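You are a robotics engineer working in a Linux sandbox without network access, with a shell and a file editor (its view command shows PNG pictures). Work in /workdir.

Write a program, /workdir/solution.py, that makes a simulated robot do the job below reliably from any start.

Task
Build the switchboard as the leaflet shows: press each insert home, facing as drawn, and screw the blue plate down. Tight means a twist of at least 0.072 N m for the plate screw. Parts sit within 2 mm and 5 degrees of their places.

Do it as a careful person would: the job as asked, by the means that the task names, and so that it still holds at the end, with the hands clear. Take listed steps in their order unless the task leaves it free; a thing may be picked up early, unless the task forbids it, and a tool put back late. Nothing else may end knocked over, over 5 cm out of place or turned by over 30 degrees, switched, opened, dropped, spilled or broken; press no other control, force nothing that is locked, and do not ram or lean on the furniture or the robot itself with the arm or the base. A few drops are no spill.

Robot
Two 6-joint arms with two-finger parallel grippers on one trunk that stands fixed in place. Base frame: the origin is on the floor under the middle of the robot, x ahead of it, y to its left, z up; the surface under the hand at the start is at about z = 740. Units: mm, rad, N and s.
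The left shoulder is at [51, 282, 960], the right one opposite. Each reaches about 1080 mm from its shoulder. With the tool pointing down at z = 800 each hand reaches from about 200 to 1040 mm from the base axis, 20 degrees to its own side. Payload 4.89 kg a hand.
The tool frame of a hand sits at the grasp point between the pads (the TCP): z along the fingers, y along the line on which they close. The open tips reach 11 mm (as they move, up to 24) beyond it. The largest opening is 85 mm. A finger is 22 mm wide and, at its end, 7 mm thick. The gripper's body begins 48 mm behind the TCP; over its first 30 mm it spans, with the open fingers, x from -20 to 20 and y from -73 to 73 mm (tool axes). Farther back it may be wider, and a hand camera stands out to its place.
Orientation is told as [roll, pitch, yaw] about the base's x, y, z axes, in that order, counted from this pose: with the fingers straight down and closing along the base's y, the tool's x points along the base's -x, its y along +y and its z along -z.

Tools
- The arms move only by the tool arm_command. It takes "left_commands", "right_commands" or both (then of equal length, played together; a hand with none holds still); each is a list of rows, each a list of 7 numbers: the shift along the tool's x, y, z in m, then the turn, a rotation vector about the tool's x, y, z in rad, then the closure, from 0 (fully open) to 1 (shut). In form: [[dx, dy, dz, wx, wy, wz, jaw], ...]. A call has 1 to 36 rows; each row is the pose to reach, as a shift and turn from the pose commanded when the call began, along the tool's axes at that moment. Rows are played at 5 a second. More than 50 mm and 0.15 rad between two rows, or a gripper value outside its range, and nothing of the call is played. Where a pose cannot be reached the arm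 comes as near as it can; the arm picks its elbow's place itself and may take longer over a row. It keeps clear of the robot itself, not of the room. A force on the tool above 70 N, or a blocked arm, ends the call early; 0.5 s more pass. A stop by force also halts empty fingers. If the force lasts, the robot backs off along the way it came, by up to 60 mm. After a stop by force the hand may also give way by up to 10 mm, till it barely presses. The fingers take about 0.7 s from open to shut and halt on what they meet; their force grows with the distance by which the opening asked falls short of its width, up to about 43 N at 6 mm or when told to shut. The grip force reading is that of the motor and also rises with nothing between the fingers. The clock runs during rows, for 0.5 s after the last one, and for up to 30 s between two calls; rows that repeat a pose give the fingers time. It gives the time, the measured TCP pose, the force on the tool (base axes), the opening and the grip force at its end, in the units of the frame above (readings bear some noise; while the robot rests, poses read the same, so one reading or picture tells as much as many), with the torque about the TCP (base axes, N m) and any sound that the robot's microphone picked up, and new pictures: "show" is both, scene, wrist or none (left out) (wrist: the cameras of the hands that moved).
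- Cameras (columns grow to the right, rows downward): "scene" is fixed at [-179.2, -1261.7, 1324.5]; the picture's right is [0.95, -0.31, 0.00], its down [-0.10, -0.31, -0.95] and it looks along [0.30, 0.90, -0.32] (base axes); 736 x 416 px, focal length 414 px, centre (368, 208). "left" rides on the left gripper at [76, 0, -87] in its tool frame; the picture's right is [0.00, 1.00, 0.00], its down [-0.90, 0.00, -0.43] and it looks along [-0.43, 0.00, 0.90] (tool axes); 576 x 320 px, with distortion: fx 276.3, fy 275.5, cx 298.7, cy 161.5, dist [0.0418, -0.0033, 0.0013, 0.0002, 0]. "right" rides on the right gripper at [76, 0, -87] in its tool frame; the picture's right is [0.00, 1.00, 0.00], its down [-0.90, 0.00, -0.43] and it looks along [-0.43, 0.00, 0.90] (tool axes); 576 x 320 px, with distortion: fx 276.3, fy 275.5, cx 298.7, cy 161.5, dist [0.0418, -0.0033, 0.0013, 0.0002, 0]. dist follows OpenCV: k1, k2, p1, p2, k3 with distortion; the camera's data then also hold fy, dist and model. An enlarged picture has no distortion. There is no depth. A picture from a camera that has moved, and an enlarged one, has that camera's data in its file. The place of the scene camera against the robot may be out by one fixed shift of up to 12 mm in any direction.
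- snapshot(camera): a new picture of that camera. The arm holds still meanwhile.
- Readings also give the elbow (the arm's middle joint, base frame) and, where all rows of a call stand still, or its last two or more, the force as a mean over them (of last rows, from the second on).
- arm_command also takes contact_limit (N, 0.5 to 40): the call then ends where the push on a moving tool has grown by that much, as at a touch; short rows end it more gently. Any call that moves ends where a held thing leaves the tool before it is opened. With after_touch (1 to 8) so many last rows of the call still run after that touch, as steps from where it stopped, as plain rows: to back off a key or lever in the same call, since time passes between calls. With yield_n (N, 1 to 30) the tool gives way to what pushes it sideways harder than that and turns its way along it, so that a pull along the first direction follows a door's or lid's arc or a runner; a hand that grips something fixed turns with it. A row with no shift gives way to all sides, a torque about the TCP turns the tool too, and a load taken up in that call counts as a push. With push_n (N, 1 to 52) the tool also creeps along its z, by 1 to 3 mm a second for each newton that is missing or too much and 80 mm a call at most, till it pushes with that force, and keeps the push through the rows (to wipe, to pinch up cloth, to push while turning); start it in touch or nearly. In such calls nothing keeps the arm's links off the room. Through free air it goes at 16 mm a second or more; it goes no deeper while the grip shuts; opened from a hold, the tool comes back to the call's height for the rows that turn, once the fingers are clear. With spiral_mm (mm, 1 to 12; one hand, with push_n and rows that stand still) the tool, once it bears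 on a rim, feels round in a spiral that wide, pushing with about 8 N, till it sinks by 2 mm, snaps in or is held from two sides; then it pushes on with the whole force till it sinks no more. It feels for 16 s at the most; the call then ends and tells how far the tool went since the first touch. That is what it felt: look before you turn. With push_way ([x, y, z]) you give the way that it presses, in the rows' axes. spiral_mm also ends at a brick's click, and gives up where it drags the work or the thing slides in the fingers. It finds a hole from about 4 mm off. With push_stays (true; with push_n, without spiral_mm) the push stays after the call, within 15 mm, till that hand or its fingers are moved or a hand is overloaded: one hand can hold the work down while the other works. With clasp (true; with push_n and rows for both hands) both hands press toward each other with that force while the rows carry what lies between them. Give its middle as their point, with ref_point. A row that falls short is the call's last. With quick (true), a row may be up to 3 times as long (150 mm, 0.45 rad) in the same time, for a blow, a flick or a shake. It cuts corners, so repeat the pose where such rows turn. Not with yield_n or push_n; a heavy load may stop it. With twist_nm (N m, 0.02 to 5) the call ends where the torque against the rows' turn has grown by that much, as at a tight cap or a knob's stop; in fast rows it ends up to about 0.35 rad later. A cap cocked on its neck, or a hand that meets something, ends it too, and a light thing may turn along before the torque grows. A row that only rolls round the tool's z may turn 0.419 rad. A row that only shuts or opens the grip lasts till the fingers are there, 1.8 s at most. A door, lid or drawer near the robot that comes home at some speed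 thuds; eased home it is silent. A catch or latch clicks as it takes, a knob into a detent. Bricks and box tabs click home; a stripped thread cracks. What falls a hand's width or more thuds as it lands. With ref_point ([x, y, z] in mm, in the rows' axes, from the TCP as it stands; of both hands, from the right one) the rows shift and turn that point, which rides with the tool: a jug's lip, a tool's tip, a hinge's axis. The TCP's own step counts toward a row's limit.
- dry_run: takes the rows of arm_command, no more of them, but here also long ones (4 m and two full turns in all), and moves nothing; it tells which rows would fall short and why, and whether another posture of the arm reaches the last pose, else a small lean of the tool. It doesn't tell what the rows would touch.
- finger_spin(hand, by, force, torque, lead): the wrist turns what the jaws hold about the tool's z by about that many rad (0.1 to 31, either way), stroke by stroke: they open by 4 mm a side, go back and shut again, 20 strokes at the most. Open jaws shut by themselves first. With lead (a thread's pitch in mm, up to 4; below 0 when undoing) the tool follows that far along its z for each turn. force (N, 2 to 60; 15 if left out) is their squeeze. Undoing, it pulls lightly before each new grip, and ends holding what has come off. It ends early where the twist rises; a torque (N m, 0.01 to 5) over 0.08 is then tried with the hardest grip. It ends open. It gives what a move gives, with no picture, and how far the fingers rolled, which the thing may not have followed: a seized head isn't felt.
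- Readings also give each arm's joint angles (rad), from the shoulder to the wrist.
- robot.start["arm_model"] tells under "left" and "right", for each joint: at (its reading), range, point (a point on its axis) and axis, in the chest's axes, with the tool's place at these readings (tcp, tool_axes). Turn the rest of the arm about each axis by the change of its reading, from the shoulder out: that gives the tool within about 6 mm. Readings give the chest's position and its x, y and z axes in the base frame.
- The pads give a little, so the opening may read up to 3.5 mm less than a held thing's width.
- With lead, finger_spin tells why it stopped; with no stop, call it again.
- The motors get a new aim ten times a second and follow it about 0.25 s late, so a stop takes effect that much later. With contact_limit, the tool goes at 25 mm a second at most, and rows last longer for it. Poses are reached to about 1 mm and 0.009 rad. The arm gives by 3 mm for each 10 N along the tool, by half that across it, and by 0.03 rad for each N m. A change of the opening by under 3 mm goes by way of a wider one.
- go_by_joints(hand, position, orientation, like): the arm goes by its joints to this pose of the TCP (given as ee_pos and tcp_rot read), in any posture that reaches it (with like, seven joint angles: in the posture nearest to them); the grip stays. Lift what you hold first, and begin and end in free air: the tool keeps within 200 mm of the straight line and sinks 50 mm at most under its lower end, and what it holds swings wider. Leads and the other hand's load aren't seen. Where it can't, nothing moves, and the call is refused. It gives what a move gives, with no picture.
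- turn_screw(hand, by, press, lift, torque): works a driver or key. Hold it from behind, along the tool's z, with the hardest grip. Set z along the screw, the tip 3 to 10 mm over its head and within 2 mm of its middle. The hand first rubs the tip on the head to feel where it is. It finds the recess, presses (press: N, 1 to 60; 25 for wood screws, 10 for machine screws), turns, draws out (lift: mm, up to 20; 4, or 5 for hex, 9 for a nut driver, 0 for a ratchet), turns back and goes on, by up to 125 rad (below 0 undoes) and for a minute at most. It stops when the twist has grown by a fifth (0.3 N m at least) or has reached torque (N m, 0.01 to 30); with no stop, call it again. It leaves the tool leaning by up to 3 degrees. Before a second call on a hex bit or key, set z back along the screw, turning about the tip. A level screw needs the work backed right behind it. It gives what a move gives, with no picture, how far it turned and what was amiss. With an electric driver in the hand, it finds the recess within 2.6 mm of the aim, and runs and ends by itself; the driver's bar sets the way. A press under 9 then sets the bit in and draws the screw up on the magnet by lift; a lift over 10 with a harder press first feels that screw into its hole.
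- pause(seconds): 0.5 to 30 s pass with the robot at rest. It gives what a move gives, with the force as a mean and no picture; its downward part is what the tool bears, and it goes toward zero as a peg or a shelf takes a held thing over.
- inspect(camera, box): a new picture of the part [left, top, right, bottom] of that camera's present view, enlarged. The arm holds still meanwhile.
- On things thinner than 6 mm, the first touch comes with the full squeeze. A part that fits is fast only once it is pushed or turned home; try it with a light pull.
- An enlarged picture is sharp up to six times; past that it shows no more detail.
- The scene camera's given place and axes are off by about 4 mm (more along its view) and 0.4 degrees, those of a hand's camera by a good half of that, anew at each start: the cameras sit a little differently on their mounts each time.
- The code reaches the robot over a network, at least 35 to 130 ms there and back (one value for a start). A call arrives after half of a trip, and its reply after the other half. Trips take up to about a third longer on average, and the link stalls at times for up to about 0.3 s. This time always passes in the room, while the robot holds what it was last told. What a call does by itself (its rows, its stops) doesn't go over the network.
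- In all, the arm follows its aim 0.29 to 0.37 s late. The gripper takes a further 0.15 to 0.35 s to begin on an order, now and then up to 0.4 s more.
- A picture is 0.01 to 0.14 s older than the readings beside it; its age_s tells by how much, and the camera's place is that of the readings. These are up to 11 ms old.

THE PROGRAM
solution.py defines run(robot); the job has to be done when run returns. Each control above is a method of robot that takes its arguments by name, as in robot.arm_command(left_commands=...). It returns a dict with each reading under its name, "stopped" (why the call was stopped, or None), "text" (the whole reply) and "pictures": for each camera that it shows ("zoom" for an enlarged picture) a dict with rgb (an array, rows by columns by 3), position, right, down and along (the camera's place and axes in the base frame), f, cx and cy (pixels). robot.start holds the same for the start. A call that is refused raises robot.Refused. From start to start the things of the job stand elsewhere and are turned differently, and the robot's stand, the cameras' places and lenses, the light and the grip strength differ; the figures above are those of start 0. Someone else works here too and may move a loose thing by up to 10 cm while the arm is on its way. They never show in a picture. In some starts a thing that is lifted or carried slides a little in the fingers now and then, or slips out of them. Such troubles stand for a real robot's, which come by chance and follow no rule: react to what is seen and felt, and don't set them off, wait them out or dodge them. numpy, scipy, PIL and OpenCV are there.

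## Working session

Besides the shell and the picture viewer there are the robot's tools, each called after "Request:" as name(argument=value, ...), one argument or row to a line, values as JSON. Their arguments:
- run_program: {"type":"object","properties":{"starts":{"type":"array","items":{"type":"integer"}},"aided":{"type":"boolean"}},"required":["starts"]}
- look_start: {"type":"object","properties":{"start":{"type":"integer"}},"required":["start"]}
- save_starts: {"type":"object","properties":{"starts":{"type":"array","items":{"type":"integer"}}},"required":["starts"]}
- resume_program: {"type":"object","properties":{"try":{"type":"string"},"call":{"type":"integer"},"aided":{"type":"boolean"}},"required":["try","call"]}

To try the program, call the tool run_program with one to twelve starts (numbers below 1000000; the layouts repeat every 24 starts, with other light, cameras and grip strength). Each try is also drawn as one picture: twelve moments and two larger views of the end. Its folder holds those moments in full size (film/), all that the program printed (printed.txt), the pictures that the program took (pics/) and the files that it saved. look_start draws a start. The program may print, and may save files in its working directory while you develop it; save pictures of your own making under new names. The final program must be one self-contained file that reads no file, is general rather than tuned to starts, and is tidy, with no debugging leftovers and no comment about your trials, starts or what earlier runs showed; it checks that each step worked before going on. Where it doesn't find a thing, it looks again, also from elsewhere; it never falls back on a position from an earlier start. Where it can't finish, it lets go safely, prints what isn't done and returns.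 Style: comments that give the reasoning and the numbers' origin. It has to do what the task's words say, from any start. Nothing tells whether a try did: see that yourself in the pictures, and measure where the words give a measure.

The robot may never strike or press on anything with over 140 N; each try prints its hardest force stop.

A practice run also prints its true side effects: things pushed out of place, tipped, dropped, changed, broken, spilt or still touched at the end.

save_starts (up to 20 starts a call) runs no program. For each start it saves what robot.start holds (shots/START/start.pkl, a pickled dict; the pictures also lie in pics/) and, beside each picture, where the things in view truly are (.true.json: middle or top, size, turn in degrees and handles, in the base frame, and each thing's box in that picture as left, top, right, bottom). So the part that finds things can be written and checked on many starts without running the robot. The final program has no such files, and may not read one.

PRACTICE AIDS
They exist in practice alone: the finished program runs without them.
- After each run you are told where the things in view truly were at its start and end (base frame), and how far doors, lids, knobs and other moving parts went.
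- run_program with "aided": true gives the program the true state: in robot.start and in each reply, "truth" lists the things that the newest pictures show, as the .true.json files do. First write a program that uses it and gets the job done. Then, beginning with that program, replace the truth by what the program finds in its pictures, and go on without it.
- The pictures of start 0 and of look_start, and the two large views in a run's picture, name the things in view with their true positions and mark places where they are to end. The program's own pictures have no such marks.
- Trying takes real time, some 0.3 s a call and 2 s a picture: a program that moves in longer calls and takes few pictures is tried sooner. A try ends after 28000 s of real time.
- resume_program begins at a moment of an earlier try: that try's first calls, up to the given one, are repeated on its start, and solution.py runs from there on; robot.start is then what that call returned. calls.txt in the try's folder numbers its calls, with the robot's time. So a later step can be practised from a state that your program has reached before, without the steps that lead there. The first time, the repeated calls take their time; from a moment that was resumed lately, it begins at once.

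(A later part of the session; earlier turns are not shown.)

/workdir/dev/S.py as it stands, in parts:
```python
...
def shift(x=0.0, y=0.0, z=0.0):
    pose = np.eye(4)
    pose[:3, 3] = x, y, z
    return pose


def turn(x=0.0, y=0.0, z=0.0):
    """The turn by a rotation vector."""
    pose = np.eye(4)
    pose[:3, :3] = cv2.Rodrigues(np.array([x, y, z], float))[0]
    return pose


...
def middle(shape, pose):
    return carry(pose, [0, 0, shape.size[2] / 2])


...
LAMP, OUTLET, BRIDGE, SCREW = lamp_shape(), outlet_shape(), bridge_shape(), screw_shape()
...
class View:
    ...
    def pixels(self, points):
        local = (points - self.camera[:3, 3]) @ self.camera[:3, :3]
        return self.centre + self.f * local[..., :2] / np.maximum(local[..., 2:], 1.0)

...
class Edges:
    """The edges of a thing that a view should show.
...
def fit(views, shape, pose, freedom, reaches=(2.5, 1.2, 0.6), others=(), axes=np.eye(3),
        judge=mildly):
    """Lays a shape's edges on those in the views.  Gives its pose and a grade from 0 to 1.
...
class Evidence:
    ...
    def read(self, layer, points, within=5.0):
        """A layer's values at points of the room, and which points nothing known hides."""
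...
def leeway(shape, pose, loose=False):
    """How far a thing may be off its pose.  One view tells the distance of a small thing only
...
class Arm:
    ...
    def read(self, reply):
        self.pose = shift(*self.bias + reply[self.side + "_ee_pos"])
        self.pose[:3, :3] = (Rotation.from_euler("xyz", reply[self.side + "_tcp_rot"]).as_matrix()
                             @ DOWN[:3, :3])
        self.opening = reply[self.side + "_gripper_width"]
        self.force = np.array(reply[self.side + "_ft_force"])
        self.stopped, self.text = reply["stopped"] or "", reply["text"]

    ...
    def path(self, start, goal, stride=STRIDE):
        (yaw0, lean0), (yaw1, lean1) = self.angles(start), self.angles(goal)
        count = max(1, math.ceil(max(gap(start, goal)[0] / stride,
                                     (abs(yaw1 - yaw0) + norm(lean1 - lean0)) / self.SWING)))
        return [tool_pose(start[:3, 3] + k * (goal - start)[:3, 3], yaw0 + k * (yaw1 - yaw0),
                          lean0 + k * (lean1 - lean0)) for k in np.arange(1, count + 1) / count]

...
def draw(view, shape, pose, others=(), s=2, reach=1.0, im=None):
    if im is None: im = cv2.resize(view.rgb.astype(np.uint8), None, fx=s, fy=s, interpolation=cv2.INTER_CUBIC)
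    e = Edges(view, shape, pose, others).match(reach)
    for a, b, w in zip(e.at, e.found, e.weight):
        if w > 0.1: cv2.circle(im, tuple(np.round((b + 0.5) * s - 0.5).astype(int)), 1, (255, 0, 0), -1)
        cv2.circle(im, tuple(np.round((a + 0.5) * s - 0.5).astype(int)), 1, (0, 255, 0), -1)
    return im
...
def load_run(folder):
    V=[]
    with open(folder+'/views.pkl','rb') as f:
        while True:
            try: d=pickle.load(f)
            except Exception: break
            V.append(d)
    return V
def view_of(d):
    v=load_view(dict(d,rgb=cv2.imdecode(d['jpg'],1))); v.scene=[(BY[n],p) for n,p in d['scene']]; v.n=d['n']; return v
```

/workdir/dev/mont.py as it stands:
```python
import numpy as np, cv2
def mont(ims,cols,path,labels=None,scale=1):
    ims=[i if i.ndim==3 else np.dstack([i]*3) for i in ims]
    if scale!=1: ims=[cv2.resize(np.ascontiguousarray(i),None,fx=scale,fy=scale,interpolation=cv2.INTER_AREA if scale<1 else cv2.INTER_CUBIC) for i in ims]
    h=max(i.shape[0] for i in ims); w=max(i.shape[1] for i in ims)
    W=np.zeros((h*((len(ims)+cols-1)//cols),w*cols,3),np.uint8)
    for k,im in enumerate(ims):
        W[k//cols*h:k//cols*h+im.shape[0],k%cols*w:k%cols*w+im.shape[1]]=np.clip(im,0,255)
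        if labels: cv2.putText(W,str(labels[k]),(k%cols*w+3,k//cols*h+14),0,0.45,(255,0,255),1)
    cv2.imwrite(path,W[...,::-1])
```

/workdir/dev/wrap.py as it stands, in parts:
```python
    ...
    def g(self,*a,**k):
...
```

```bash
cd /workdir; for s in 8; do echo == $s; grep -A95 -m1 "^DROP" runs/035_start$s/out.txt | grep -v "track_board\|board (" | cut -c1-190; done
```

```text
== 8
DROP at [57.9 88.8 65.2]
  208  < grip 20 -> None tq0.00 [772.5 -248.5 842.9 y15 l0.00] F[-1.  0.  1.] w19.8  
  209 < use -> Plan(0.08 right screw(772.9 -248.4 804.9 y-164.9 t0.2) w9 [578.6 -192.0 777.6 y15 l0.00] seat(114.0 -66.0 21.0 y-50.3 t0.0)) 
  209 > use screw  
  209  > seek screw(772.9 -248.4 804.9 y-164.9 t0.2)
  223      rec [v33 v34 v35] screw (791.0 -264.5 740.0 y-0.0 t0.0) d [-2.3  5.4 -0. ] 0.0 g0.77
  223      rec [v33 v34 v35] screw (763.8 -294.7 740.0 y-0.0 t0.0) d [-0.7  1.6  0. ] 0.0 g0.27
  223      rec [v33 v34 v35] screw (765.1 -268.2 740.0 y-0.0 t0.0) d [0.5 1.7 0. ] 0.0 g0.29
  223      rec [v33 v34 v35] screw (761.4 -141.9 740.0 y-0.0 t0.0) d [-3.2 -4.  -0. ] 0.0 g0.39
  223      rec [v33 v34 v35] screw (771.9 -192.4 742.2 y-117.0 t81.4) d [ 0.4 -1.  -0. ] 3.0 g0.80
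  223      rec [v33 v34 v35] screw (616.3 -313.3 742.2 y-28.7 t81.4) d [-1.5 -2.6  0. ] 18.7 g0.37
  223      rec [v33 v34 v35] screw (888.8 -354.2 742.2 y-79.4 t81.4) d [0.1 0.6 0. ] 0.6 g0.67
  223      rec [v33 v34 v35] screw (756.8 -319.0 742.2 y-177.5 t81.4) d [ 3.8 -2.7 -0. ] 2.5 g0.38
  223      rec [v33 v34 v35] screw (772.0 -192.0 740.7 y-125.6 t81.6) d [0.5 0.1 0.5] 8.3 g0.87
  223      rec [v33 v34 v35] screw (772.0 -191.9 741.4 y-115.6 t87.9) d [ 0.7 -0.1 -0.2] 10.5 g0.72
  223      rec [v33 v34 v35] screw (765.2 -212.2 742.2 y78.3 t90.4) d [1.5 0.1 0.7] 5.2 g0.65
  223      rec [v33 v34 v35] screw (765.1 -212.1 742.1 y77.7 t90.1) d [1.5 0.7 1. ] 4.6 g0.66
  223      rec [v33 v34 v35] screw (771.9 -192.1 740.4 y-118.5 t78.4) d [ 0.1 -0.4  0.4] 1.9 g0.89
  223   < guesses [v33 v34 v35] screw [ 772.9 -248.3  740. ] -> [(772.0 -192.0 740.7 y-125.6 t81.6) (771.9 -192.1 740.4 y-118.5 t78.4) (771.9 -192.4 742.2 y-117.0 t81.4) (772.0 -191.9 741.4 
  256      rec [v36 v37 v38 v39] screw (772.0 -192.6 741.3 y-125.9 t79.2) d [ 0.  -0.6  1.1] 6.7 g0.52
  256   < measure screw(772.0 -192.6 741.3 y-125.9 t79.2) -> 0.52 
  279      rec [v40 v41 v42 v43] screw (765.4 -206.1 739.1 y73.2 t83.7) d [ 2.6  5.1 -1.8] 17.9 g0.29
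  279   < measure screw(765.4 -206.1 739.1 y73.2 t83.7) -> 0.29 
  279  < plan screw [Plan(0.07 right None w9  seat(114.0 -66.0 21.0 y-50.3 t0.0)) Plan(0.07 right None w9  seat(114.0 -66.0 21.0 y129.7 t0.0)) Plan(0.20 right None w9  seat(-114.0 -66.0 21.0
  279  > pick Plan(21.91 right screw(772.0 -192.6 741.3 y-125.9 t79.2) w20 [774.7 -204.1 765.7 y-26 l0.11] spot(780.0 -350.0 742.2 y90.0 t81.4))
  294     rec [v44] screw (773.7 -193.7 741.3 y52.3 t79.2) d [ 0. -0.  0.] 11.5 g0.00
  312      rec [v45 v46 v47 v48] screw (771.8 -192.7 741.6 y65.8 t79.5) d [-0.  -0.2  0.2] 7.1 g0.44
  312   < measure screw(771.8 -192.7 741.6 y65.8 t79.5) -> 0.44 
  312  ! pick it is not where it was seen
The screw: it is not where it was seen; trying again.
  312  > recover
  314  > seek screw(771.8 -192.7 741.6 y65.8 t79.5)
  332      rec [v49 v50 v51] screw (757.4 -299.0 740.0 y-0.0 t0.0) d [-6.4  3.4  0. ] 0.0 g0.27
  332      rec [v49 v50 v51] screw (766.9 -89.4 740.0 y-0.0 t0.0) d [ 1.9 -2.9  0. ] 0.0 g0.37
  332      rec [v49 v50 v51] screw (761.4 -154.8 740.0 y-0.0 t0.0) d [-3.6 -4.8 -0. ] 0.0 g0.32
  332      rec [v49 v50 v51] screw (760.7 -159.4 740.0 y-0.0 t0.0) d [-4.3  3.8 -0. ] 0.0 g0.30
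  332      rec [v49 v50 v51] screw (757.0 -70.3 742.2 y-88.2 t81.4) d [-5.3  2.5 -0. ] 1.8 g0.76
  332      rec [v49 v50 v51] screw (671.9 -58.8 742.2 y-6.7 t81.4) d [ 3.3  0.1 -0. ] 6.7 g0.46
  332      rec [v49 v50 v51] screw (772.0 -192.2 742.2 y-115.8 t81.4) d [ 1.4  0.4 -0. ] 4.2 g0.87
  332      rec [v49 v50 v51] screw (756.9 -98.9 742.2 y87.9 t81.4) d [-5.3  4.8 -0. ] 2.1 g0.70
  332      rec [v49 v50 v51] screw (765.0 -206.7 745.2 y78.6 t107.6) d [3.3 3.3 2.9] 14.2 g0.65
  332      rec [v49 v50 v51] screw (764.7 -207.2 743.8 y51.7 t101.0) d [4.  3.1 3.9] 9.5 g0.64
  332      rec [v49 v50 v51] screw (765.4 -212.0 742.5 y72.9 t93.8) d [ 1.4  0.3 -2.9] 1.3 g0.66
  332      rec [v49 v50 v51] screw (771.9 -192.2 740.7 y-126.9 t80.7) d [ 0.4 -0.1  0. ] 7.9 g0.83
  332      rec [v49 v50 v51] screw (771.9 -192.2 740.8 y-104.3 t81.0) d [0.3 0.2 0.9] 9.0 g0.87
  332   < guesses [v49 v50 v51] screw [ 767.4 -201.6  740. ] -> [(772.0 -192.2 742.2 y-115.8 t81.4) (771.9 -192.2 740.8 y-104.3 t81.0) (771.9 -192.2 740.7 y-126.9 t80.7) (765.4 -212.0 742.5 
  364      rec [v52 v53 v54 v55] screw (771.9 -191.8 742.2 y-113.3 t81.4) d [ 0.3  0.2 -0. ] 2.5 g0.49
  364   < measure screw(771.9 -191.8 742.2 y-113.3 t81.4) -> 0.49 
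  386      rec [v56 v57 v58 v59] screw (765.1 -206.1 738.2 y68.8 t82.7) d [ 2.2  5.  -2.3] 25.0 g0.31
  386   < measure screw(765.1 -206.1 738.2 y68.8 t82.7) -> 0.31 
  408      rec [v60 v61 v62 v63] screw (765.4 -205.6 744.3 y74.1 t109.6) d [ 0.6  1.  -1.2] 10.3 g0.49
  408   < measure screw(765.4 -205.6 744.3 y74.1 t109.6) -> 0.00 
  408  < plan screw [Plan(0.07 right None w9  seat(114.0 -66.0 21.0 y-50.3 t0.0)) Plan(0.07 right None w9  seat(114.0 -66.0 21.0 y129.7 t0.0)) Plan(0.20 right None w9  seat(-114.0 -66.0 21.0
  408  > pick Plan(17.67 right screw(771.9 -191.8 742.2 y-113.3 t81.4) w20 [777.1 -205.0 765.3 y-23 l0.00] spot(780.0 -350.0 742.2 y90.0 t81.4))
  424     rec [v64] screw (771.8 -192.5 742.2 y63.2 t81.4) d [-0.6 -0.5 -0. ] 3.5 g0.72
  434   < servo (777.2 -203.1 765.3 y-9.7 t180.0) 0.60 0.02 -> None [ 0.  -0.4  0.2]
  434     fit [v65] screw (771.8 -192.5 742.2 y63.2 t81.4) d [0. 0. 0.] 0.0 g0.00
  434  ! pick it is not between the fingers
The screw: it is not between the fingers; trying again.
  434  > recover
  436  > seek screw(771.8 -192.5 742.2 y63.2 t81.4)
  449      rec [v66 v67 v68] screw (762.5 -82.2 740.0 y-0.0 t0.0) d [-3.6  0.5  0. ] 0.0 g0.31
  449      rec [v66 v67 v68] screw (762.3 -92.8 740.0 y-0.0 t0.0) d [-3.8  1.9  0. ] 0.0 g0.24
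  449      rec [v66 v67 v68] screw (762.2 -155.6 740.0 y-0.0 t0.0) d [-3.9  0.3 -0. ] 0.0 g0.32
  449      rec [v66 v67 v68] screw (761.3 -121.9 740.0 y-0.0 t0.0) d [-4.8 -3.2  0. ] 0.0 g0.30
  449      rec [v66 v67 v68] screw (771.6 -192.2 742.2 y-114.8 t81.4) d [ 1.3  0.2 -0. ] 5.2 g0.70
  449      rec [v66 v67 v68] screw (883.9 -335.0 742.2 y-79.2 t81.4) d [-0.3  1.8  0. ] 0.8 g0.64
  449      rec [v66 v67 v68] screw (761.6 -72.7 742.2 y-90.7 t81.4) d [-2.3  1.2 -0. ] 0.7 g0.54
  449      rec [v66 v67 v68] screw (868.9 -274.4 742.2 y-81.0 t81.4) d [-0.1  0.  -0. ] 1.0 g0.65
  449      rec [v66 v67 v68] screw (772.0 -192.0 740.9 y-110.0 t82.1) d [0.6 0.1 0.3] 7.7 g0.72
  449      rec [v66 v67 v68] screw (772.0 -192.0 741.4 y-121.7 t85.7) d [0.8 0.2 1.3] 17.0 g0.72
  449      rec [v66 v67 v68] screw (765.1 -212.2 743.3 y81.6 t94.3) d [1.2 0.1 0.5] 2.7 g0.65
  449      rec [v66 v67 v68] screw (764.6 -206.6 743.4 y52.9 t99.1) d [ 2.9  4.  -1. ] 12.2 g0.67
  449      rec [v66 v67 v68] screw (764.9 -212.3 742.9 y-106.3 t92.4) d [ 1.1 -0.5  0.1] 3.4 g0.65
  449   < guesses [v66 v67 v68] screw [ 767.3 -201.5  740. ] -> [(771.6 -192.2 742.2 y-114.8 t81.4) (772.0 -192.0 741.4 y-121.7 t85.7) (772.0 -192.0 740.9 y-110.0 t82.1) (765.1 -212.2 743.3 
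  481      rec [v69 v70 v71 v72] screw (771.9 -192.6 742.2 y-114.8 t81.4) d [ 0.3 -0.4 -0. ] 0.0 g0.57
  481   < measure screw(771.9 -192.6 742.2 y-114.8 t81.4) -> 0.57 
  504      rec [v73 v74 v75 v76] screw (765.6 -206.0 739.8 y67.0 t91.4) d [ 2.4  5.7 -3. ] 12.4 g0.32
  504   < measure screw(765.6 -206.0 739.8 y67.0 t91.4) -> 0.32 
  526      rec [v77 v78 v79 v80] screw (765.2 -205.5 743.7 y48.5 t106.2) d [ 0.7  0.8 -0.9] 10.9 g0.49
  526   < measure screw(765.2 -205.5 743.7 y48.5 t106.2) -> 0.49 
  526  < plan screw [Plan(0.07 right None w9  seat(114.0 -66.0 21.0 y-50.3 t0.0)) Plan(0.07 right None w9  seat(114.0 -66.0 21.0 y129.7 t0.0)) Plan(0.20 right None w9  seat(-114.0 -66.0 21.0
  526  > pick Plan(18.31 right screw(771.9 -192.6 742.2 y-114.8 t81.4) w20 [776.7 -205.9 765.3 y-25 l0.00] spot(780.0 -350.0 742.2 y90.0 t81.4))
  545     rec [v81] screw (771.7 -192.6 742.2 y62.6 t81.4) d [-0.6  0.2 -0. ] 2.6 g0.71
  552   < servo (776.9 -203.3 765.3 y-10.2 t180.0) 0.60 0.02 -> None [-0.2  0.2  0.6]
  552     fit [v82] screw (771.7 -192.6 742.2 y62.6 t81.4) d [0. 0. 0.] 0.0 g0.00
  552  ! pick it is not between the fingers
The screw: it is not between the fingers; trying again.
  552  > recover
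  554  > seek screw(771.7 -192.6 742.2 y62.6 t81.4)
```

```bash
cd /workdir; for s in 1 4 10 21; do echo == $s; grep -A400 -m1 "^DROP" runs/035_start$s/out.txt | grep "DROP\|> pick\|^The\|^While\|measure\|grip\|set_down" | cut -c1-190 | head -24; done
```

```text
== 1
DROP at [ 72.1 117.5  92.6]
  256  < grip 20 -> None tq0.01 [708.7 -206.3 869.5 y90 l0.00] F[ 0.7 -0.6  0.5] w19.9  
  305   < measure screw(596.7 -247.0 736.0 y-144.3 t69.0) -> 0.00 
  326   < measure screw(571.5 -241.8 739.8 y-16.1 t96.4) -> 0.00 
  373   < measure screw(580.8 95.3 745.0 y-23.7 t90.4) -> 0.32 
  395   < measure screw(579.9 111.4 741.9 y-23.6 t90.2) -> 0.29 
  417   < measure screw(801.5 5.7 759.2 y55.3 t103.4) -> 0.36 
  465   < measure screw(519.9 -252.9 742.2 y1.7 t81.4) -> 0.00 
  513   < measure screw(644.8 -570.0 768.3 y-19.7 t90.8) -> 0.17 
  535   < measure screw(623.7 -587.7 759.8 y-46.5 t79.8) -> 0.11 
  557   < measure screw(638.1 -592.8 752.8 y166.5 t51.4) -> 0.16 
  603   < measure screw(586.5 90.9 742.1 y-23.0 t89.3) -> 0.16 
  625   < measure screw(621.8 75.0 742.9 y176.0 t104.3) -> 0.00 
  647   < measure screw(591.7 85.8 753.0 y155.7 t89.5) -> 0.19 
  696   < measure screw(437.6 -570.1 741.5 y-90.0 t90.0) -> 0.29 
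  718   < measure screw(437.7 -590.4 741.1 y89.9 t90.1) -> 0.29 
  740   < measure screw(446.6 -596.0 742.2 y91.6 t91.6) -> 0.10 
  786   < measure screw(642.6 305.8 751.0 y-134.9 t96.0) -> 0.42 
  808   < measure screw(620.3 287.4 742.2 y-131.1 t81.4) -> 0.30 
  830   < measure screw(584.6 78.5 741.9 y91.4 t95.8) -> 0.34 
  879   < measure screw(643.9 -563.0 743.8 y143.4 t98.2) -> 0.48 
  902   < measure screw(627.3 -556.4 742.1 y-16.1 t89.1) -> 0.43 
  923   < measure screw(661.2 -565.9 742.7 y-170.1 t64.9) -> 0.29 
  923  > pick Plan(44.25 right screw(643.9 -563.0 743.8 y143.4 t98.2) w20 [633.6 -547.9 763.9 y59 l0.31] spot(615.0 -448.7 742.2 y-120.0 t81.4))
== 4
DROP at [-28.7 -26.7  84.7]
  202  < grip 20 -> None tq0.00 [555.9 -65.7 862.7 y15 l0.01] F[-0.5  0.6  0.1] w19.8  
  250   < measure screw(630.3 88.0 742.2 y-44.0 t81.4) -> 0.28 
  273   < measure screw(626.5 92.0 742.2 y-44.4 t81.4) -> 0.26 
  295   < measure screw(646.9 68.8 751.6 y-43.2 t86.1) -> 0.25 
  345   < measure screw(534.9 -217.0 742.2 y-8.0 t81.4) -> 0.27 
  367   < measure screw(504.9 -215.3 742.2 y-4.0 t81.4) -> 0.36 
  415   < measure screw(342.3 -63.2 739.7 y89.9 t90.1) -> 0.32 
  438   < measure screw(381.0 44.0 742.2 y134.1 t81.4) -> 0.20 
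  460   < measure screw(412.9 74.0 742.2 y-113.5 t81.4) -> 0.14 
  508   < measure screw(717.8 80.4 753.9 y-9.1 t91.8) -> 0.33 
  531   < measure screw(717.8 81.4 752.4 y-8.0 t91.5) -> 0.38 
  553   < measure screw(672.3 78.6 742.2 y-127.7 t81.4) -> 0.28 
  601   < measure screw(572.0 214.1 743.1 y-5.0 t98.8) -> 0.39 
  623   < measure screw(597.7 218.5 740.8 y166.7 t76.6) -> 0.32 
  645   < measure screw(576.4 186.0 751.3 y101.6 t90.8) -> 0.20 
  691   < measure screw(380.4 -252.6 742.2 y-89.2 t81.4) -> 0.24 
  740   < measure screw(834.6 -190.4 759.2 y68.3 t48.7) -> 0.29 
  762   < measure screw(833.0 -193.7 768.0 y-143.1 t85.9) -> 0.41 
  785   < measure screw(847.8 -175.4 769.4 y2.2 t120.8) -> 0.23 
  833   < measure screw(421.3 314.0 754.6 y-54.1 t90.7) -> 0.21 
  856   < measure screw(436.7 291.4 757.2 y176.5 t99.4) -> 0.37 
  878   < measure screw(429.3 307.5 742.2 y-48.0 t81.4) -> 0.26 
  896   < measure screw(783.3 267.5 750.1 y-164.2 t87.9) -> 0.00 
== 10
DROP at [-91.8  86.3  92.1]
  198  < grip 20 -> None tq0.00 [823.6 -44.2 869.3 y-0 l0.00] F[-0.4  0.3 -0.2] w19.7 ['heard: thud'] 
  244   < measure screw(881.2 -197.2 742.2 y92.5 t81.4) -> 0.18 
  266   < measure screw(778.8 94.5 753.5 y-110.8 t139.7) -> 0.32 
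  288   < measure screw(764.7 80.1 748.0 y62.7 t98.3) -> 0.22 
  337   < measure screw(882.3 -198.2 753.7 y177.9 t88.1) -> 0.40 
  359   < measure screw(892.8 -201.8 754.9 y-51.1 t91.3) -> 0.39 
  381   < measure screw(906.4 -202.3 756.9 y177.0 t97.0) -> 0.20 
  429   < measure screw(705.5 66.7 743.1 y-20.0 t85.2) -> 0.14 
  451   < measure screw(720.8 64.1 741.6 y174.9 t70.9) -> 0.22 
  500   < measure screw(886.5 31.6 753.9 y14.6 t91.1) -> 0.41 
  522   < measure screw(902.7 36.7 754.3 y17.9 t90.1) -> 0.23 
  544   < measure screw(886.0 36.3 742.1 y37.2 t79.8) -> 0.41 
  593   < measure screw(585.6 -170.6 747.2 y-179.7 t90.0) -> 0.32 
  616   < measure screw(564.2 -169.8 738.9 y-3.7 t84.9) -> 0.36 
  638   < measure screw(597.5 -170.7 747.0 y-179.8 t90.3) -> 0.21 
  686   < measure screw(557.8 44.2 742.2 y-31.7 t81.4) -> 0.33 
  707   < measure screw(488.0 170.0 750.4 y106.6 t70.7) -> 0.18 
  730   < measure screw(485.1 184.8 752.8 y55.8 t104.3) -> 0.33 
  780   < measure screw(968.8 -224.3 767.4 y-144.4 t89.6) -> 0.38 
  803   < measure screw(903.0 -199.0 750.2 y171.6 t95.9) -> 0.31 
  825   < measure screw(912.8 -201.2 753.8 y176.2 t91.3) -> 0.21 
  873   < measure screw(880.7 -196.5 742.2 y86.7 t81.4) -> 0.30 
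  895   < measure screw(768.9 96.6 745.7 y-101.9 t98.4) -> 0.36 
== 21
DROP at [42.2 56.9 89.8]
  175  < grip 20 -> None tq0.03 [765.7 -93.6 867.3 y30 l0.00] F[-0.5 -0.7  0.2] w19.4  
  222   < measure screw(874.2 -4.4 755.3 y163.2 t88.7) -> 0.26 
  244   < measure screw(863.8 32.0 751.5 y35.9 t105.8) -> 0.38 
  266   < measure screw(863.5 35.9 751.5 y-18.3 t90.5) -> 0.17 
  315   < measure screw(727.2 -174.3 740.5 y-176.7 t93.5) -> 0.00 
  337   < measure screw(699.1 -175.9 742.1 y8.2 t94.6) -> 0.00 
  360   < measure screw(726.4 -174.5 741.1 y0.7 t92.1) -> 0.00 
  434   < measure screw(856.7 3.2 745.9 y-17.5 t99.0) -> 0.41 
  456   < measure screw(851.4 -181.0 742.2 y90.8 t81.4) -> 0.35 
  478   < measure screw(888.2 36.1 743.8 y162.8 t89.8) -> 0.39 
  526   < measure screw(891.2 -9.3 745.5 y163.4 t93.9) -> 0.33 
  526   < measure screw(729.6 252.9 742.2 y-54.3 t81.4) -> 0.00 
  526   < measure screw(806.4 181.8 742.2 y-69.6 t81.4) -> 0.00 
  596   < measure screw(849.5 -157.5 742.2 y-81.7 t81.4) -> 0.33 
  618   < measure screw(830.7 -180.2 743.4 y2.1 t87.8) -> 0.28 
  641   < measure screw(828.2 -184.1 754.7 y38.3 t135.9) -> 0.38 
  688   < measure screw(651.5 248.6 748.3 y-19.0 t88.9) -> 0.30 
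  710   < measure screw(652.5 252.1 741.5 y143.6 t75.1) -> 0.21 
  733   < measure screw(602.9 247.5 742.2 y174.7 t81.4) -> 0.23 
  782   < measure screw(868.3 44.0 748.8 y163.4 t89.8) -> 0.31 
  804   < measure screw(869.8 24.0 755.3 y163.9 t89.3) -> 0.37 
  853   < measure screw(853.3 -177.8 742.2 y-171.0 t81.4) -> 0.20 
  875   < measure screw(824.0 -180.4 742.6 y5.1 t90.7) -> 0.40 
```

```bash
cd /workdir; for s in 1 10; do grep -A22 -m1 "^DROP" runs/035_start$s/out.txt | cut -c1-150 | grep -v "board (" | head -18; done; cat dev/v1.py; python3 dev/v1.py 035_start8 /tmp/a.png 3 1 33 34 35 36 37 38 64 65
```

```text
DROP at [ 72.1 117.5  92.6]
  256  < grip 20 -> None tq0.01 [708.7 -206.3 869.5 y90 l0.00] F[ 0.7 -0.6  0.5] w19.9  
  257 < use -> Plan(0.22 right screw(709.4 -206.6 832.3 y-89.9 t0.1) w9 [598.6 -277.2 777.6 y90 l0.00] seat(114.0 -66.0 21.0 y-50.3 t0.0)) 
  257 > use screw  
  257  > seek screw(709.4 -206.6 832.3 y-89.9 t0.1)
  274   < track_board [v41 v42 v43] -> True (592.6 -132.8 739.4 y-90.5 t0.0)
  274      rec [v41 v42 v43] screw (848.7 -285.9 740.0 y-0.0 t0.0) d [-2.3 -4.9  0. ] 0.0 g0.26
  274      rec [v41 v42 v43] screw (738.7 -240.9 740.0 y-0.0 t0.0) d [-1.9  0.6  0. ] 0.0 g0.23
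  274      rec [v41 v42 v43] screw (850.6 -254.2 740.0 y-0.0 t0.0) d [-1.6  2.9 -0. ] 0.0 g0.26
  274      rec [v41 v42 v43] screw (854.6 -89.8 740.0 y-0.0 t0.0) d [-0.  -4.3  0. ] 0.0 g0.31
  274      rec [v41 v42 v43] screw (657.4 -261.9 742.2 y176.7 t81.4) d [-3.3 -1.8 -0. ] 3.3 g0.50
  274      rec [v41 v42 v43] screw (857.9 -249.5 742.2 y-95.2 t81.4) d [ 0. -0.  0.] 5.2 g0.64
  274      rec [v41 v42 v43] screw (662.8 -146.4 742.2 y-74.5 t81.4) d [-5.6 -4.6  0. ] 15.5 g0.43
  274      rec [v41 v42 v43] screw (664.4 -128.5 742.2 y87.4 t81.4) d [-6.2 -3.   0. ] 2.6 g0.60
  274      rec [v41 v42 v43] screw (590.6 -255.9 732.8 y-178.6 t90.2) d [ 3.4  3.  -0.1] 6.4 g0.63
  274      rec [v41 v42 v43] screw (590.1 -255.9 732.4 y-177.7 t91.4) d [ 4.1  2.9 -0.1] 6.0 g0.62
  274      rec [v41 v42 v43] screw (595.7 -257.2 741.2 y-176.1 t89.0) d [3.3 2.6 0.1] 5.1 g0.60
  274      rec [v41 v42 v43] screw (598.6 -257.1 743.5 y-178.8 t89.0) d [4.5 3.  0.2] 5.2 g0.62
DROP at [-91.8  86.3  92.1]
  198  < grip 20 -> None tq0.00 [823.6 -44.2 869.3 y-0 l0.00] F[-0.4  0.3 -0.2] w19.7 ['heard: thud'] 
  199 < use -> Plan(0.08 right screw(823.3 -44.3 831.6 y179.9 t0.3) w9 [616.0 -78.5 777.6 y-0 l0.00] seat(114.0 -66.0 21.0 y-50.3 t0.0)) 
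  199 > use screw  
  199  > seek screw(823.3 -44.3 831.6 y179.9 t0.3)
  212   < track_board [v33 v34 v35] -> True (727.1 -125.7 740.2 y-96.7 t0.0)
  212      rec [v33 v34 v35] screw (818.1 -47.5 740.0 y-0.0 t0.0) d [-1.6  0.4 -0. ] 0.0 g0.36
  212      rec [v33 v34 v35] screw (948.1 -142.3 740.0 y-0.0 t0.0) d [-3.6 -0.8  0. ] 0.0 g0.32
  212      rec [v33 v34 v35] screw (948.3 -191.2 740.0 y-0.0 t0.0) d [-4.6 -2.9 -0. ] 0.0 g0.17
  212      rec [v33 v34 v35] screw (954.9 -111.0 740.0 y-0.0 t0.0) d [ 4.4 -4.3  0. ] 0.0 g0.30
  212      rec [v33 v34 v35] screw (734.6 -2.5 742.2 y0.6 t81.4) d [ 1.7 -1.3  0. ] 0.6 g0.63
  212      rec [v33 v34 v35] screw (846.2 69.1 742.2 y-75.8 t81.4) d [0.2 1.6 0. ] 5.8 g0.34
  212      rec [v33 v34 v35] screw (925.7 -179.2 742.2 y170.5 t81.4) d [ 1.3 -0.   0. ] 0.5 g0.57
  212      rec [v33 v34 v35] screw (882.0 -195.9 742.2 y89.3 t81.4) d [ 0.  -1.2  0. ] 9.3 g0.67
  212      rec [v33 v34 v35] screw (773.2 102.5 752.1 y-126.7 t134.4) d [ 0.9 -2.7  5.7] 6.7 g0.46
  212      rec [v33 v34 v35] screw (772.5 102.5 750.2 y-54.1 t155.0) d [ 1.5 -1.7  4.1] 15.1 g0.45
  212      rec [v33 v34 v35] screw (761.2 73.3 759.5 y-5.2 t95.6) d [-1.  -5.4  4.3] 13.8 g0.27
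  212      rec [v33 v34 v35] screw (770.1 87.6 746.1 y84.7 t87.1) d [1.3 3.1 1.3] 4.5 g0.48
import sys; sys.path.insert(0,'dev')
from S import *
from mont import mont
# usage: v1.py folder out cols scale n...
V=load_run(sys.argv[1]); ns=[int(a) for a in sys.argv[5:]]
ims=[cv2.imdecode(V[n]['jpg'],1) for n in ns]
print([i.shape for i in ims])
mont(ims,int(sys.argv[3]),sys.argv[2],['v%d'%n for n in ns],float(sys.argv[4]))Traceback (most recent call last):
  File "/workdir/dev/v1.py", line 5, in <module>
    V=load_run(sys.argv[1]); ns=[int(a) for a in sys.argv[5:]]
  File "/workdir/dev/S.py", line 2241, in load_run
    with open(folder+'/views.pkl','rb') as f:
         ~~~~^^^^^^^^^^^^^^^^^^^^^^^^^^
FileNotFoundError: [Errno 2] No such file or directory: '035_start8/views.pkl'
```

```bash
cd /workdir; python3 dev/v1.py runs/035_start8 /tmp/a.png 3 0.8 33 34 35 36 37 38 39 64 65; python3 dev/v1.py runs/035_start10 /tmp/b.png 3 0.8 33 34 35;  python3 dev/v1.py runs/035_start1 /tmp/c.png 3 0.8 41 42 43; python3 -c "
from PIL import Image
a,b=Image.open('/tmp/b.png'),Image.open('/tmp/c.png'); c=Image.new('RGB',(max(a.width,b.width),a.height+b.height)); c.paste(a,(0,0)); c.paste(b,(0,a.height)); c.save('/tmp/b.png')"
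```

```text
[(320, 576, 3), (320, 576, 3), (320, 576, 3), (320, 576, 3), (320, 576, 3), (320, 576, 3), (320, 576, 3), (320, 576, 3), (320, 576, 3)]
[(320, 576, 3), (320, 576, 3), (320, 576, 3)]
[(320, 576, 3), (320, 576, 3), (320, 576, 3)]
```

View /tmp/a.png

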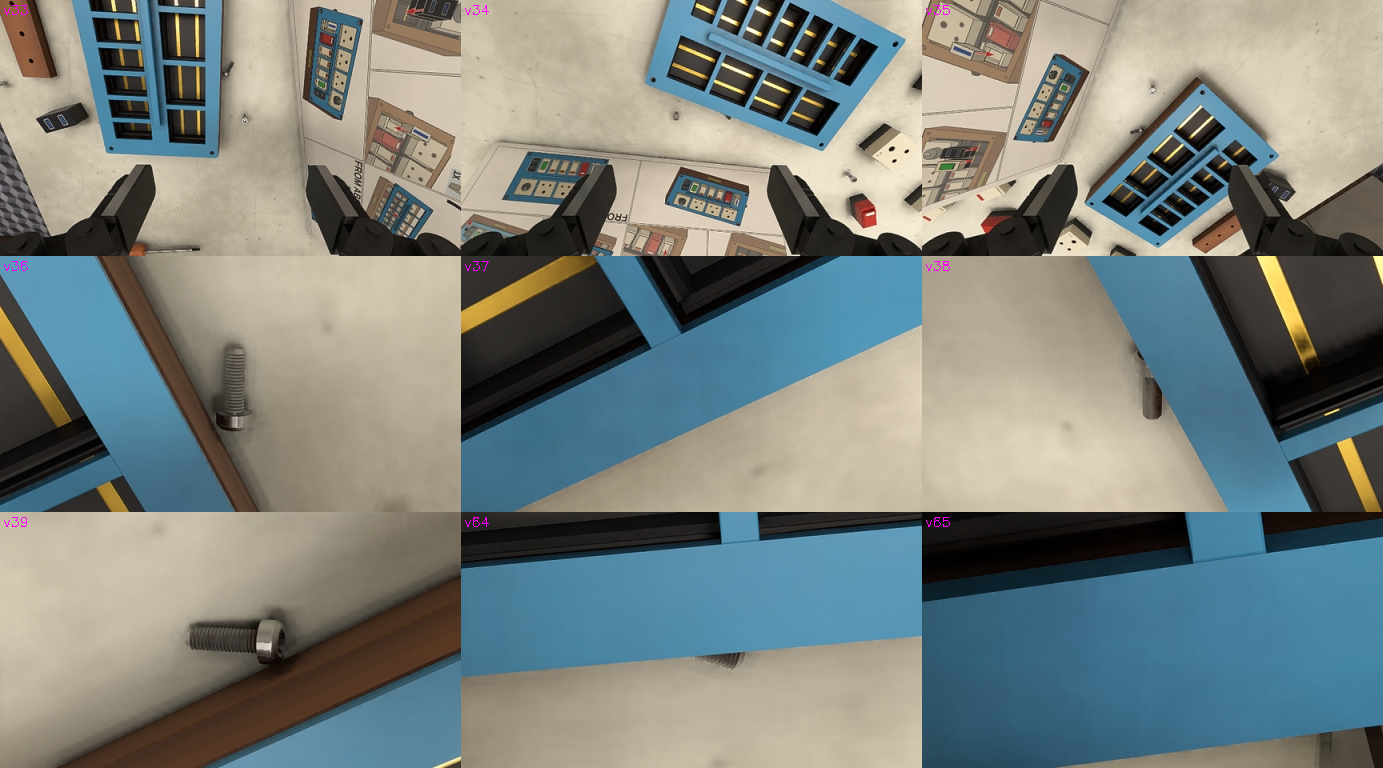

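View /tmp/b.png

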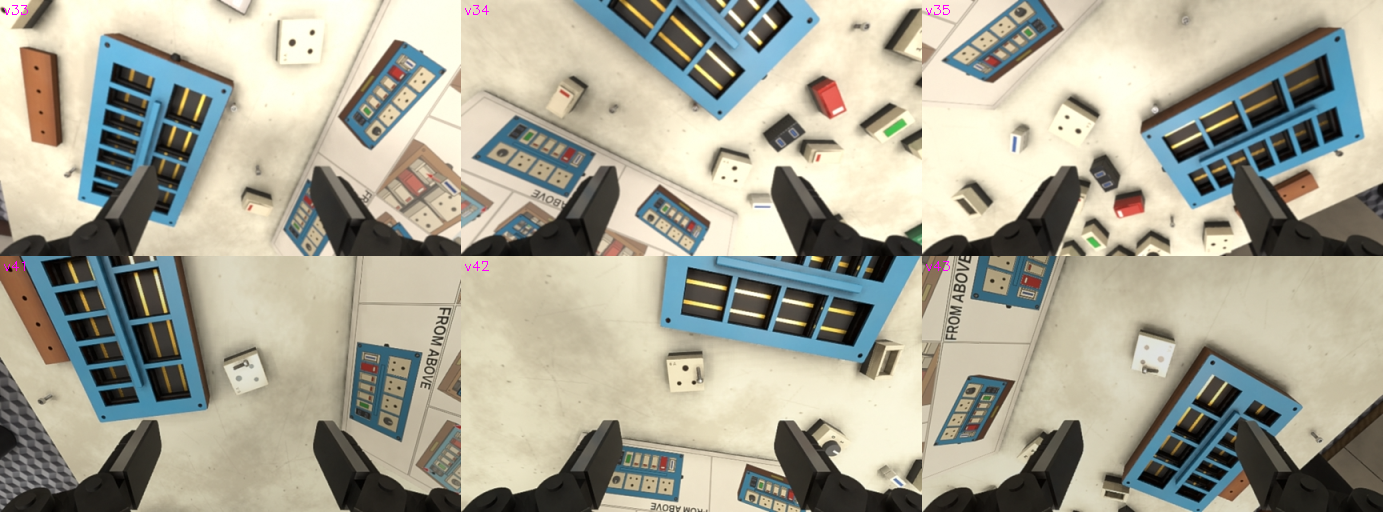

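```bash
cd /workdir; grep -B12 "left the fingers" runs/034_start{26,31,38,45,54,68,42}/out.txt | grep -v "^--" | grep "! \(comes_up\|pick\|press_in\|lay_plate\|set_down\|start_screw\)\|check_hold\|> press_in\|> lay\|> set_down" | cut -c6-130 | grep -B2 "!" | head -50; cat > dev/t43.py <<'E'
import sys,re; sys.path.insert(0,'dev')
from S import *
def pose_of(x,y,z,yaw,t):
    # lying: rebuild from yaw_of/tilt (x axis down variant)
    return shift(x,y,z)@turn(z=math.radians(yaw))@turn(y=math.radians(t))
C=[]
for s in 8,1,4,10,21:
    V=load_run('runs/035_start%d'%s); L=open('runs/035_start%d/out.txt'%s).read().split('\n'); n=0
    for a,b in zip(L,L[1:]):
        m=re.search(r'rec \[(.*?)\] screw \((\S+) (\S+) (\S+) y(\S+) t(\S+)\).* g(\S+)',a)
        if m and '< measure' in b:
            ns=[int(v[1:]) for v in m[1].split()]; p=[float(m[k]) for k in range(2,8)]
            if p[5]>0.36 or p[4]<1:
                n+=1
                if n<22: C.append((s,ns,p,[V[k] for k in ns]))
pickle.dump(C,open('/tmp/screws.pkl','wb')); print(len(C))
E
python3 dev/t43.py
```

```text
034_start31/out.txt- 1004   > lay_plate right (0.0 0.0 34.0 y-0.0 t0.0)
034_start31/out.txt: 1007   ! lay_plate it left the fingers
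034_start45/out.txt-  385   > press_in left (78.0 34.0 14.0 y-0.0 t0.0)
034_start45/out.txt:  387   ! press_in it left the fingers
034_start54/out.txt- 1153   > press_in right (29.0 -34.0 14.0 y-0.0 t0.0)
034_start54/out.txt: 1157   ! press_in it left the fingers
034_start54/out.txt- 1595   > press_in left (87.0 -34.0 14.0 y-0.0 t0.0)
034_start54/out.txt: 1598   ! press_in it left the fingers
034_start54/out.txt- 4114   > set_down right (912.0 -591.9 744.6 y-11.9 t86.4)
034_start54/out.txt: 4125   ! set_down it left the fingers
034_start42/out.txt-  328   > press_in left (-26.0 34.0 14.0 y-0.0 t0.0)
034_start42/out.txt:  330   ! press_in it left the fingers
034_start42/out.txt:  518    ! comes_up it left the fingers
034_start42/out.txt:  518   ! pick it left the fingers
87
```

```bash
cd /workdir; cat > dev/t44.py <<'E'
import sys,re; sys.path.insert(0,'dev')
from S import *
from mont import mont
C=pickle.load(open('/tmp/screws.pkl','rb')); ims=[];lab=[]
for s,ns,p,D in C:
    W=[view_of(d) for d in D]; sc=W[0].scene; best=None
    for f in 0,math.pi:
        pose=shift(*p[:3])@turn(z=math.radians(p[3])+f)@turn(y=math.radians(p[4]))
        r=fit(W,SCREW,pose,leeway(SCREW,pose,p[4]>1),(1.2,0.6),sc,judge=lambda m,o:(m,o))
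        if r[1]==0: continue
        if best is None or r[1][1]>best[1][1]: best=r
    if best is None: continue
    pose,(m,o)=best
    per=[]
    for v in W:
        e=Edges(v,SCREW,pose,sc); r=fit([v],SCREW,pose,(0.3,0.3,0.3,0,0,0),(0.6,),sc,judge=lambda m,o:o)[1]
        per.append('%.2f/%d'%(r,e.trust.sum()))
    if s==8 or p[4]<1 or o>0.3: print(s,ns[0],p,'m%.2f o%.2f'%(m,o),per)
    if s==8 and len(ims)<12 and p[0]>770 and p[4]>1:
        for v in W: 
            im=draw(v,SCREW,pose,sc,1,0.6); c=v.pixels(middle(SCREW,pose)).astype(int); ims.append(cv2.getRectSubPix(im,(200,200),tuple(map(float,c)))); lab.append('')
mont(ims,4,'/tmp/a.png',lab,1.6)
E
python3 dev/t44.py
```

```text
8 16 [789.1, 20.6, 740.0, -0.0, 0.0, 0.82] m0.97 o0.69 ['0.79/40', '0.60/40']
8 18 [578.6, -192.0, 740.0, -0.0, 0.0, 0.88] m0.94 o0.82 ['0.83/38', '0.76/40']
8 20 [790.8, -264.1, 740.0, -0.0, 0.0, 0.9] m0.97 o0.83 ['0.83/40', '0.81/40']
8 22 [476.3, -231.5, 740.0, -0.0, 0.0, 0.79] m0.75 o0.79 ['0.69/38', '0.81/38']
8 36 [772.0, -192.6, 741.3, -125.9, 79.2, 0.52] m0.50 o0.45 ['0.42/63', '0.00/0', '0.84/35', '0.31/61']
8 45 [771.8, -192.7, 741.6, 65.8, 79.5, 0.44] m0.48 o0.67 ['0.69/28', '0.00/0', '0.86/30', '0.48/27']
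8 52 [771.9, -191.8, 742.2, -113.3, 81.4, 0.49] m0.42 o0.61 ['0.41/63', '0.00/0', '0.89/39', '0.54/59']
8 60 [765.4, -205.6, 744.3, 74.1, 109.6, 0.49] m0.50 o0.31 ['0.20/63', '0.00/0', '0.48/31', '0.30/61']
8 69 [771.9, -192.6, 742.2, -114.8, 81.4, 0.57] m0.70 o0.61 ['0.50/63', '0.00/0', '0.91/40', '0.55/61']
8 77 [765.2, -205.5, 743.7, 48.5, 106.2, 0.49] m0.50 o0.34 ['0.31/37', '0.00/0', '0.00/1', '0.37/36']
8 86 [771.8, -192.8, 742.2, -116.3, 81.4, 0.54] m0.50 o0.56 ['0.34/61', '0.00/0', '0.91/37', '0.53/63']
8 90 [765.3, -205.4, 744.0, 46.7, 100.6, 0.47] m0.50 o0.46 ['0.50/35', '0.00/0', '0.00/0', '0.47/33']
8 94 [765.4, -206.3, 740.4, -119.2, 94.5, 0.49] m0.50 o0.54 ['0.48/65', '0.00/0', '0.77/42', '0.44/63']
8 103 [771.8, -192.9, 742.0, -137.1, 79.0, 0.56] m0.50 o0.33 ['0.33/60', '0.00/0', '0.52/28', '0.28/58']
8 107 [764.8, -205.4, 743.4, 66.3, 105.8, 0.45] m0.50 o0.38 ['0.38/62', '0.00/0', '0.32/39', '0.48/62']
8 116 [772.1, -191.9, 741.8, -107.6, 95.4, 0.57] m0.66 o0.49 ['0.44/59', '0.00/0', '0.71/45', '0.40/63']
8 120 [764.9, -205.5, 743.4, 83.4, 106.1, 0.53] m0.50 o0.27 ['0.19/61', '0.00/0', '0.45/28', '0.20/61']
8 125 [772.2, -192.0, 741.9, 58.1, 104.1, 0.55] m0.50 o0.73 ['0.73/33', '0.00/0', '0.90/12', '0.71/35']
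8 132 [771.7, -192.8, 742.2, -114.7, 81.4, 0.6] m0.50 o0.59 ['0.32/62', '0.00/0', '0.93/38', '0.51/61']
8 145 [771.8, -192.7, 742.2, -114.6, 81.4, 0.52] m0.66 o0.55 ['0.34/62', '0.00/0', '0.90/39', '0.55/61']
8 149 [764.9, -205.6, 742.3, 64.7, 96.6, 0.49] m0.50 o0.48 ['0.53/61', '0.00/2', '0.58/41', '0.45/63']
1 16 [512.2, 81.4, 740.0, -0.0, 0.0, 0.78] m0.86 o0.62 ['0.63/38', '0.50/38']
1 18 [450.7, 27.2, 740.0, -0.0, 0.0, 0.84] m0.94 o0.75 ['0.72/40', '0.76/38']
1 20 [435.2, -218.9, 740.0, -0.0, 0.0, 0.82] m0.97 o0.68 ['0.59/40', '0.78/38']
1 22 [598.6, -277.2, 740.0, -0.0, 0.0, 0.83] m0.97 o0.69 ['0.80/40', '0.48/39']
1 70 [519.9, -252.9, 742.2, 1.7, 81.4, 0.46] m0.38 o0.53 ['0.00/0', '0.00/0', '0.46/14', '0.60/20']
1 122 [642.6, 305.8, 751.0, -134.9, 96.0, 0.42] m0.13 o0.34 ['0.00/63', '0.00/59', '0.60/61', '0.73/63']
1 137 [643.9, -563.0, 743.8, 143.4, 98.2, 0.48] m0.50 o0.42 ['0.30/22', '0.49/19', '0.38/34', '0.54/32']
1 141 [627.3, -556.4, 742.1, -16.1, 89.1, 0.43] m0.50 o0.71 ['0.91/28', '0.86/29', '0.60/60', '0.77/50']
1 176 [519.4, -252.4, 742.2, 0.7, 81.4, 0.41] m0.50 o0.57 ['0.00/0', '0.00/0', '0.43/12', '0.70/12']
1 194 [838.3, -684.3, 742.2, -32.6, 81.4, 0.6] m0.50 o0.72 ['0.72/63']
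1 196 [838.0, -684.3, 742.2, 148.0, 81.4, 0.61] m0.50 o0.75 ['0.75/37']
1 206 [861.3, -367.2, 756.3, -159.4, 71.0, 0.46] m0.50 o0.37 ['0.00/32', '0.73/31']
1 212 [747.5, -235.5, 743.2, 108.1, 93.8, 0.45] m0.50 o0.44 ['0.80/60', '0.22/62', '0.13/60', '0.74/60']
1 425 [642.9, -562.7, 745.1, 168.9, 101.6, 0.42] m0.10 o0.38 ['0.54/43', '0.55/49', '0.28/59', '0.26/57']
1 433 [613.8, -551.5, 742.2, -14.7, 81.4, 0.49] m0.50 o0.61 ['0.72/10', '0.82/28', '0.57/59', '0.63/57']
4 16 [456.1, -176.1, 740.0, -0.0, 0.0, 0.84] m0.94 o0.74 ['0.66/37', '0.79/38']
4 18 [577.4, 136.6, 740.0, -0.0, 0.0, 0.73] m0.91 o0.55 ['0.61/38', '0.46/40']
4 20 [466.4, -145.1, 740.0, -0.0, 0.0, 0.83] m0.94 o0.73 ['0.56/40', '0.76/38']
4 22 [358.4, -43.6, 740.0, -0.0, 0.0, 0.8] m0.97 o0.63 ['0.53/38', '0.72/38']
4 81 [717.8, 81.4, 752.4, -8.0, 91.5, 0.38] m0.40 o0.43 ['0.00/62', '0.70/67', '0.40/61', '0.78/60']
4 187 [657.8, 58.9, 747.9, 53.6, 98.6, 0.43] m0.50 o0.39 ['0.19/62', '0.10/61', '0.47/60', '0.75/64']
4 202 [584.0, 171.3, 744.9, 13.5, 91.1, 0.47] m0.52 o0.56 ['0.84/64', '0.27/60', '0.39/62', '0.73/66']
4 237 [692.9, 85.2, 753.2, -4.9, 98.7, 0.37] m0.50 o0.30 ['0.08/63', '0.45/59', '0.42/63', '0.37/62']
4 248 [522.7, 297.7, 742.4, -33.8, 84.5, 0.41] m0.26 o0.48 ['0.12/62', '0.76/63', '0.79/65', '0.19/65']
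4 252 [542.6, 284.7, 744.8, 144.9, 96.6, 0.48] m0.50 o0.45 ['0.21/62', '0.76/62', '0.73/61', '0.07/61']
4 285 [686.6, -59.4, 744.6, 128.1, 91.1, 0.43] m0.35 o0.46 ['0.15/61', '0.71/60', '0.80/61', '0.20/67']
4 319 [720.7, -31.9, 748.2, -52.4, 90.5, 0.42] m0.17 o0.57 ['0.79/61', '0.15/61', '0.64/62', '0.61/66']
4 323 [705.8, 85.9, 742.2, -12.1, 81.4, 0.39] m0.30 o0.31 ['0.09/64', '0.05/61', '0.42/64', '0.70/66']
4 360 [719.1, -65.4, 751.5, -142.8, 89.7, 0.51] m0.50 o0.56 ['0.30/59', '0.73/62', '0.40/60', '0.82/64']
10 16 [885.8, -131.4, 740.0, -0.0, 0.0, 0.8] m0.94 o0.66 ['0.64/38', '0.69/39']
10 18 [638.9, 58.1, 740.0, -0.0, 0.0, 0.7] m0.97 o0.45 ['0.57/42', '0.37/40']
10 20 [612.7, -212.5, 740.0, -0.0, 0.0, 0.84] m0.97 o0.71 ['0.75/38', '0.64/38']
10 22 [616.0, -78.5, 740.0, -0.0, 0.0, 0.87] m0.97 o0.77 ['0.75/40', '0.77/40']
10 77 [886.5, 31.6, 753.9, 14.6, 91.1, 0.41] m0.11 o0.31 ['0.00/63', '0.00/67', '0.42/62', '0.77/64']
10 160 [894.9, -202.2, 754.8, -11.1, 91.1, 0.41] m0.50 o0.31 ['0.17/64', '0.33/61', '0.33/63', '0.47/60']
10 227 [968.2, -215.4, 765.5, -146.2, 92.7, 0.45] m0.50 o0.41 ['0.21/63', '0.18/56', '0.65/54', '0.62/59']
21 16 [562.3, 96.6, 740.0, -0.0, 0.0, 0.84] m0.91 o0.81 ['0.71/38', '0.77/37']
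21 45 [727.2, -174.3, 740.5, -176.7, 93.5, 0.58] m0.50 o0.76 ['0.00/0', '0.00/0', '0.74/31', '0.77/30']
21 49 [699.1, -175.9, 742.1, 8.2, 94.6, 0.59] m0.50 o0.54 ['0.00/0', '0.00/0', '0.77/29', '0.36/32']
21 53 [726.4, -174.5, 741.1, 0.7, 92.1, 0.62] m0.50 o0.74 ['0.00/0', '0.00/0', '0.76/30', '0.70/31']
21 71 [888.2, 36.1, 743.8, 162.8, 89.8, 0.39] m0.40 o0.38 ['0.81/62', '0.21/65', '0.42/66', '0.09/62']
21 122 [869.8, 24.0, 755.3, 163.9, 89.3, 0.37] m0.50 o0.36 ['0.79/64', '0.23/61', '0.34/63', '0.00/59']
21 137 [727.1, -174.6, 740.9, 179.4, 91.7, 0.56] m0.50 o0.72 ['0.00/0', '0.00/0', '0.76/30', '0.66/33']
21 220 [870.2, -433.0, 742.2, -1.8, 81.4, 0.37] m0.21 o0.55 ['0.71/30', '0.84/31', '0.40/42', '0.45/40']
```

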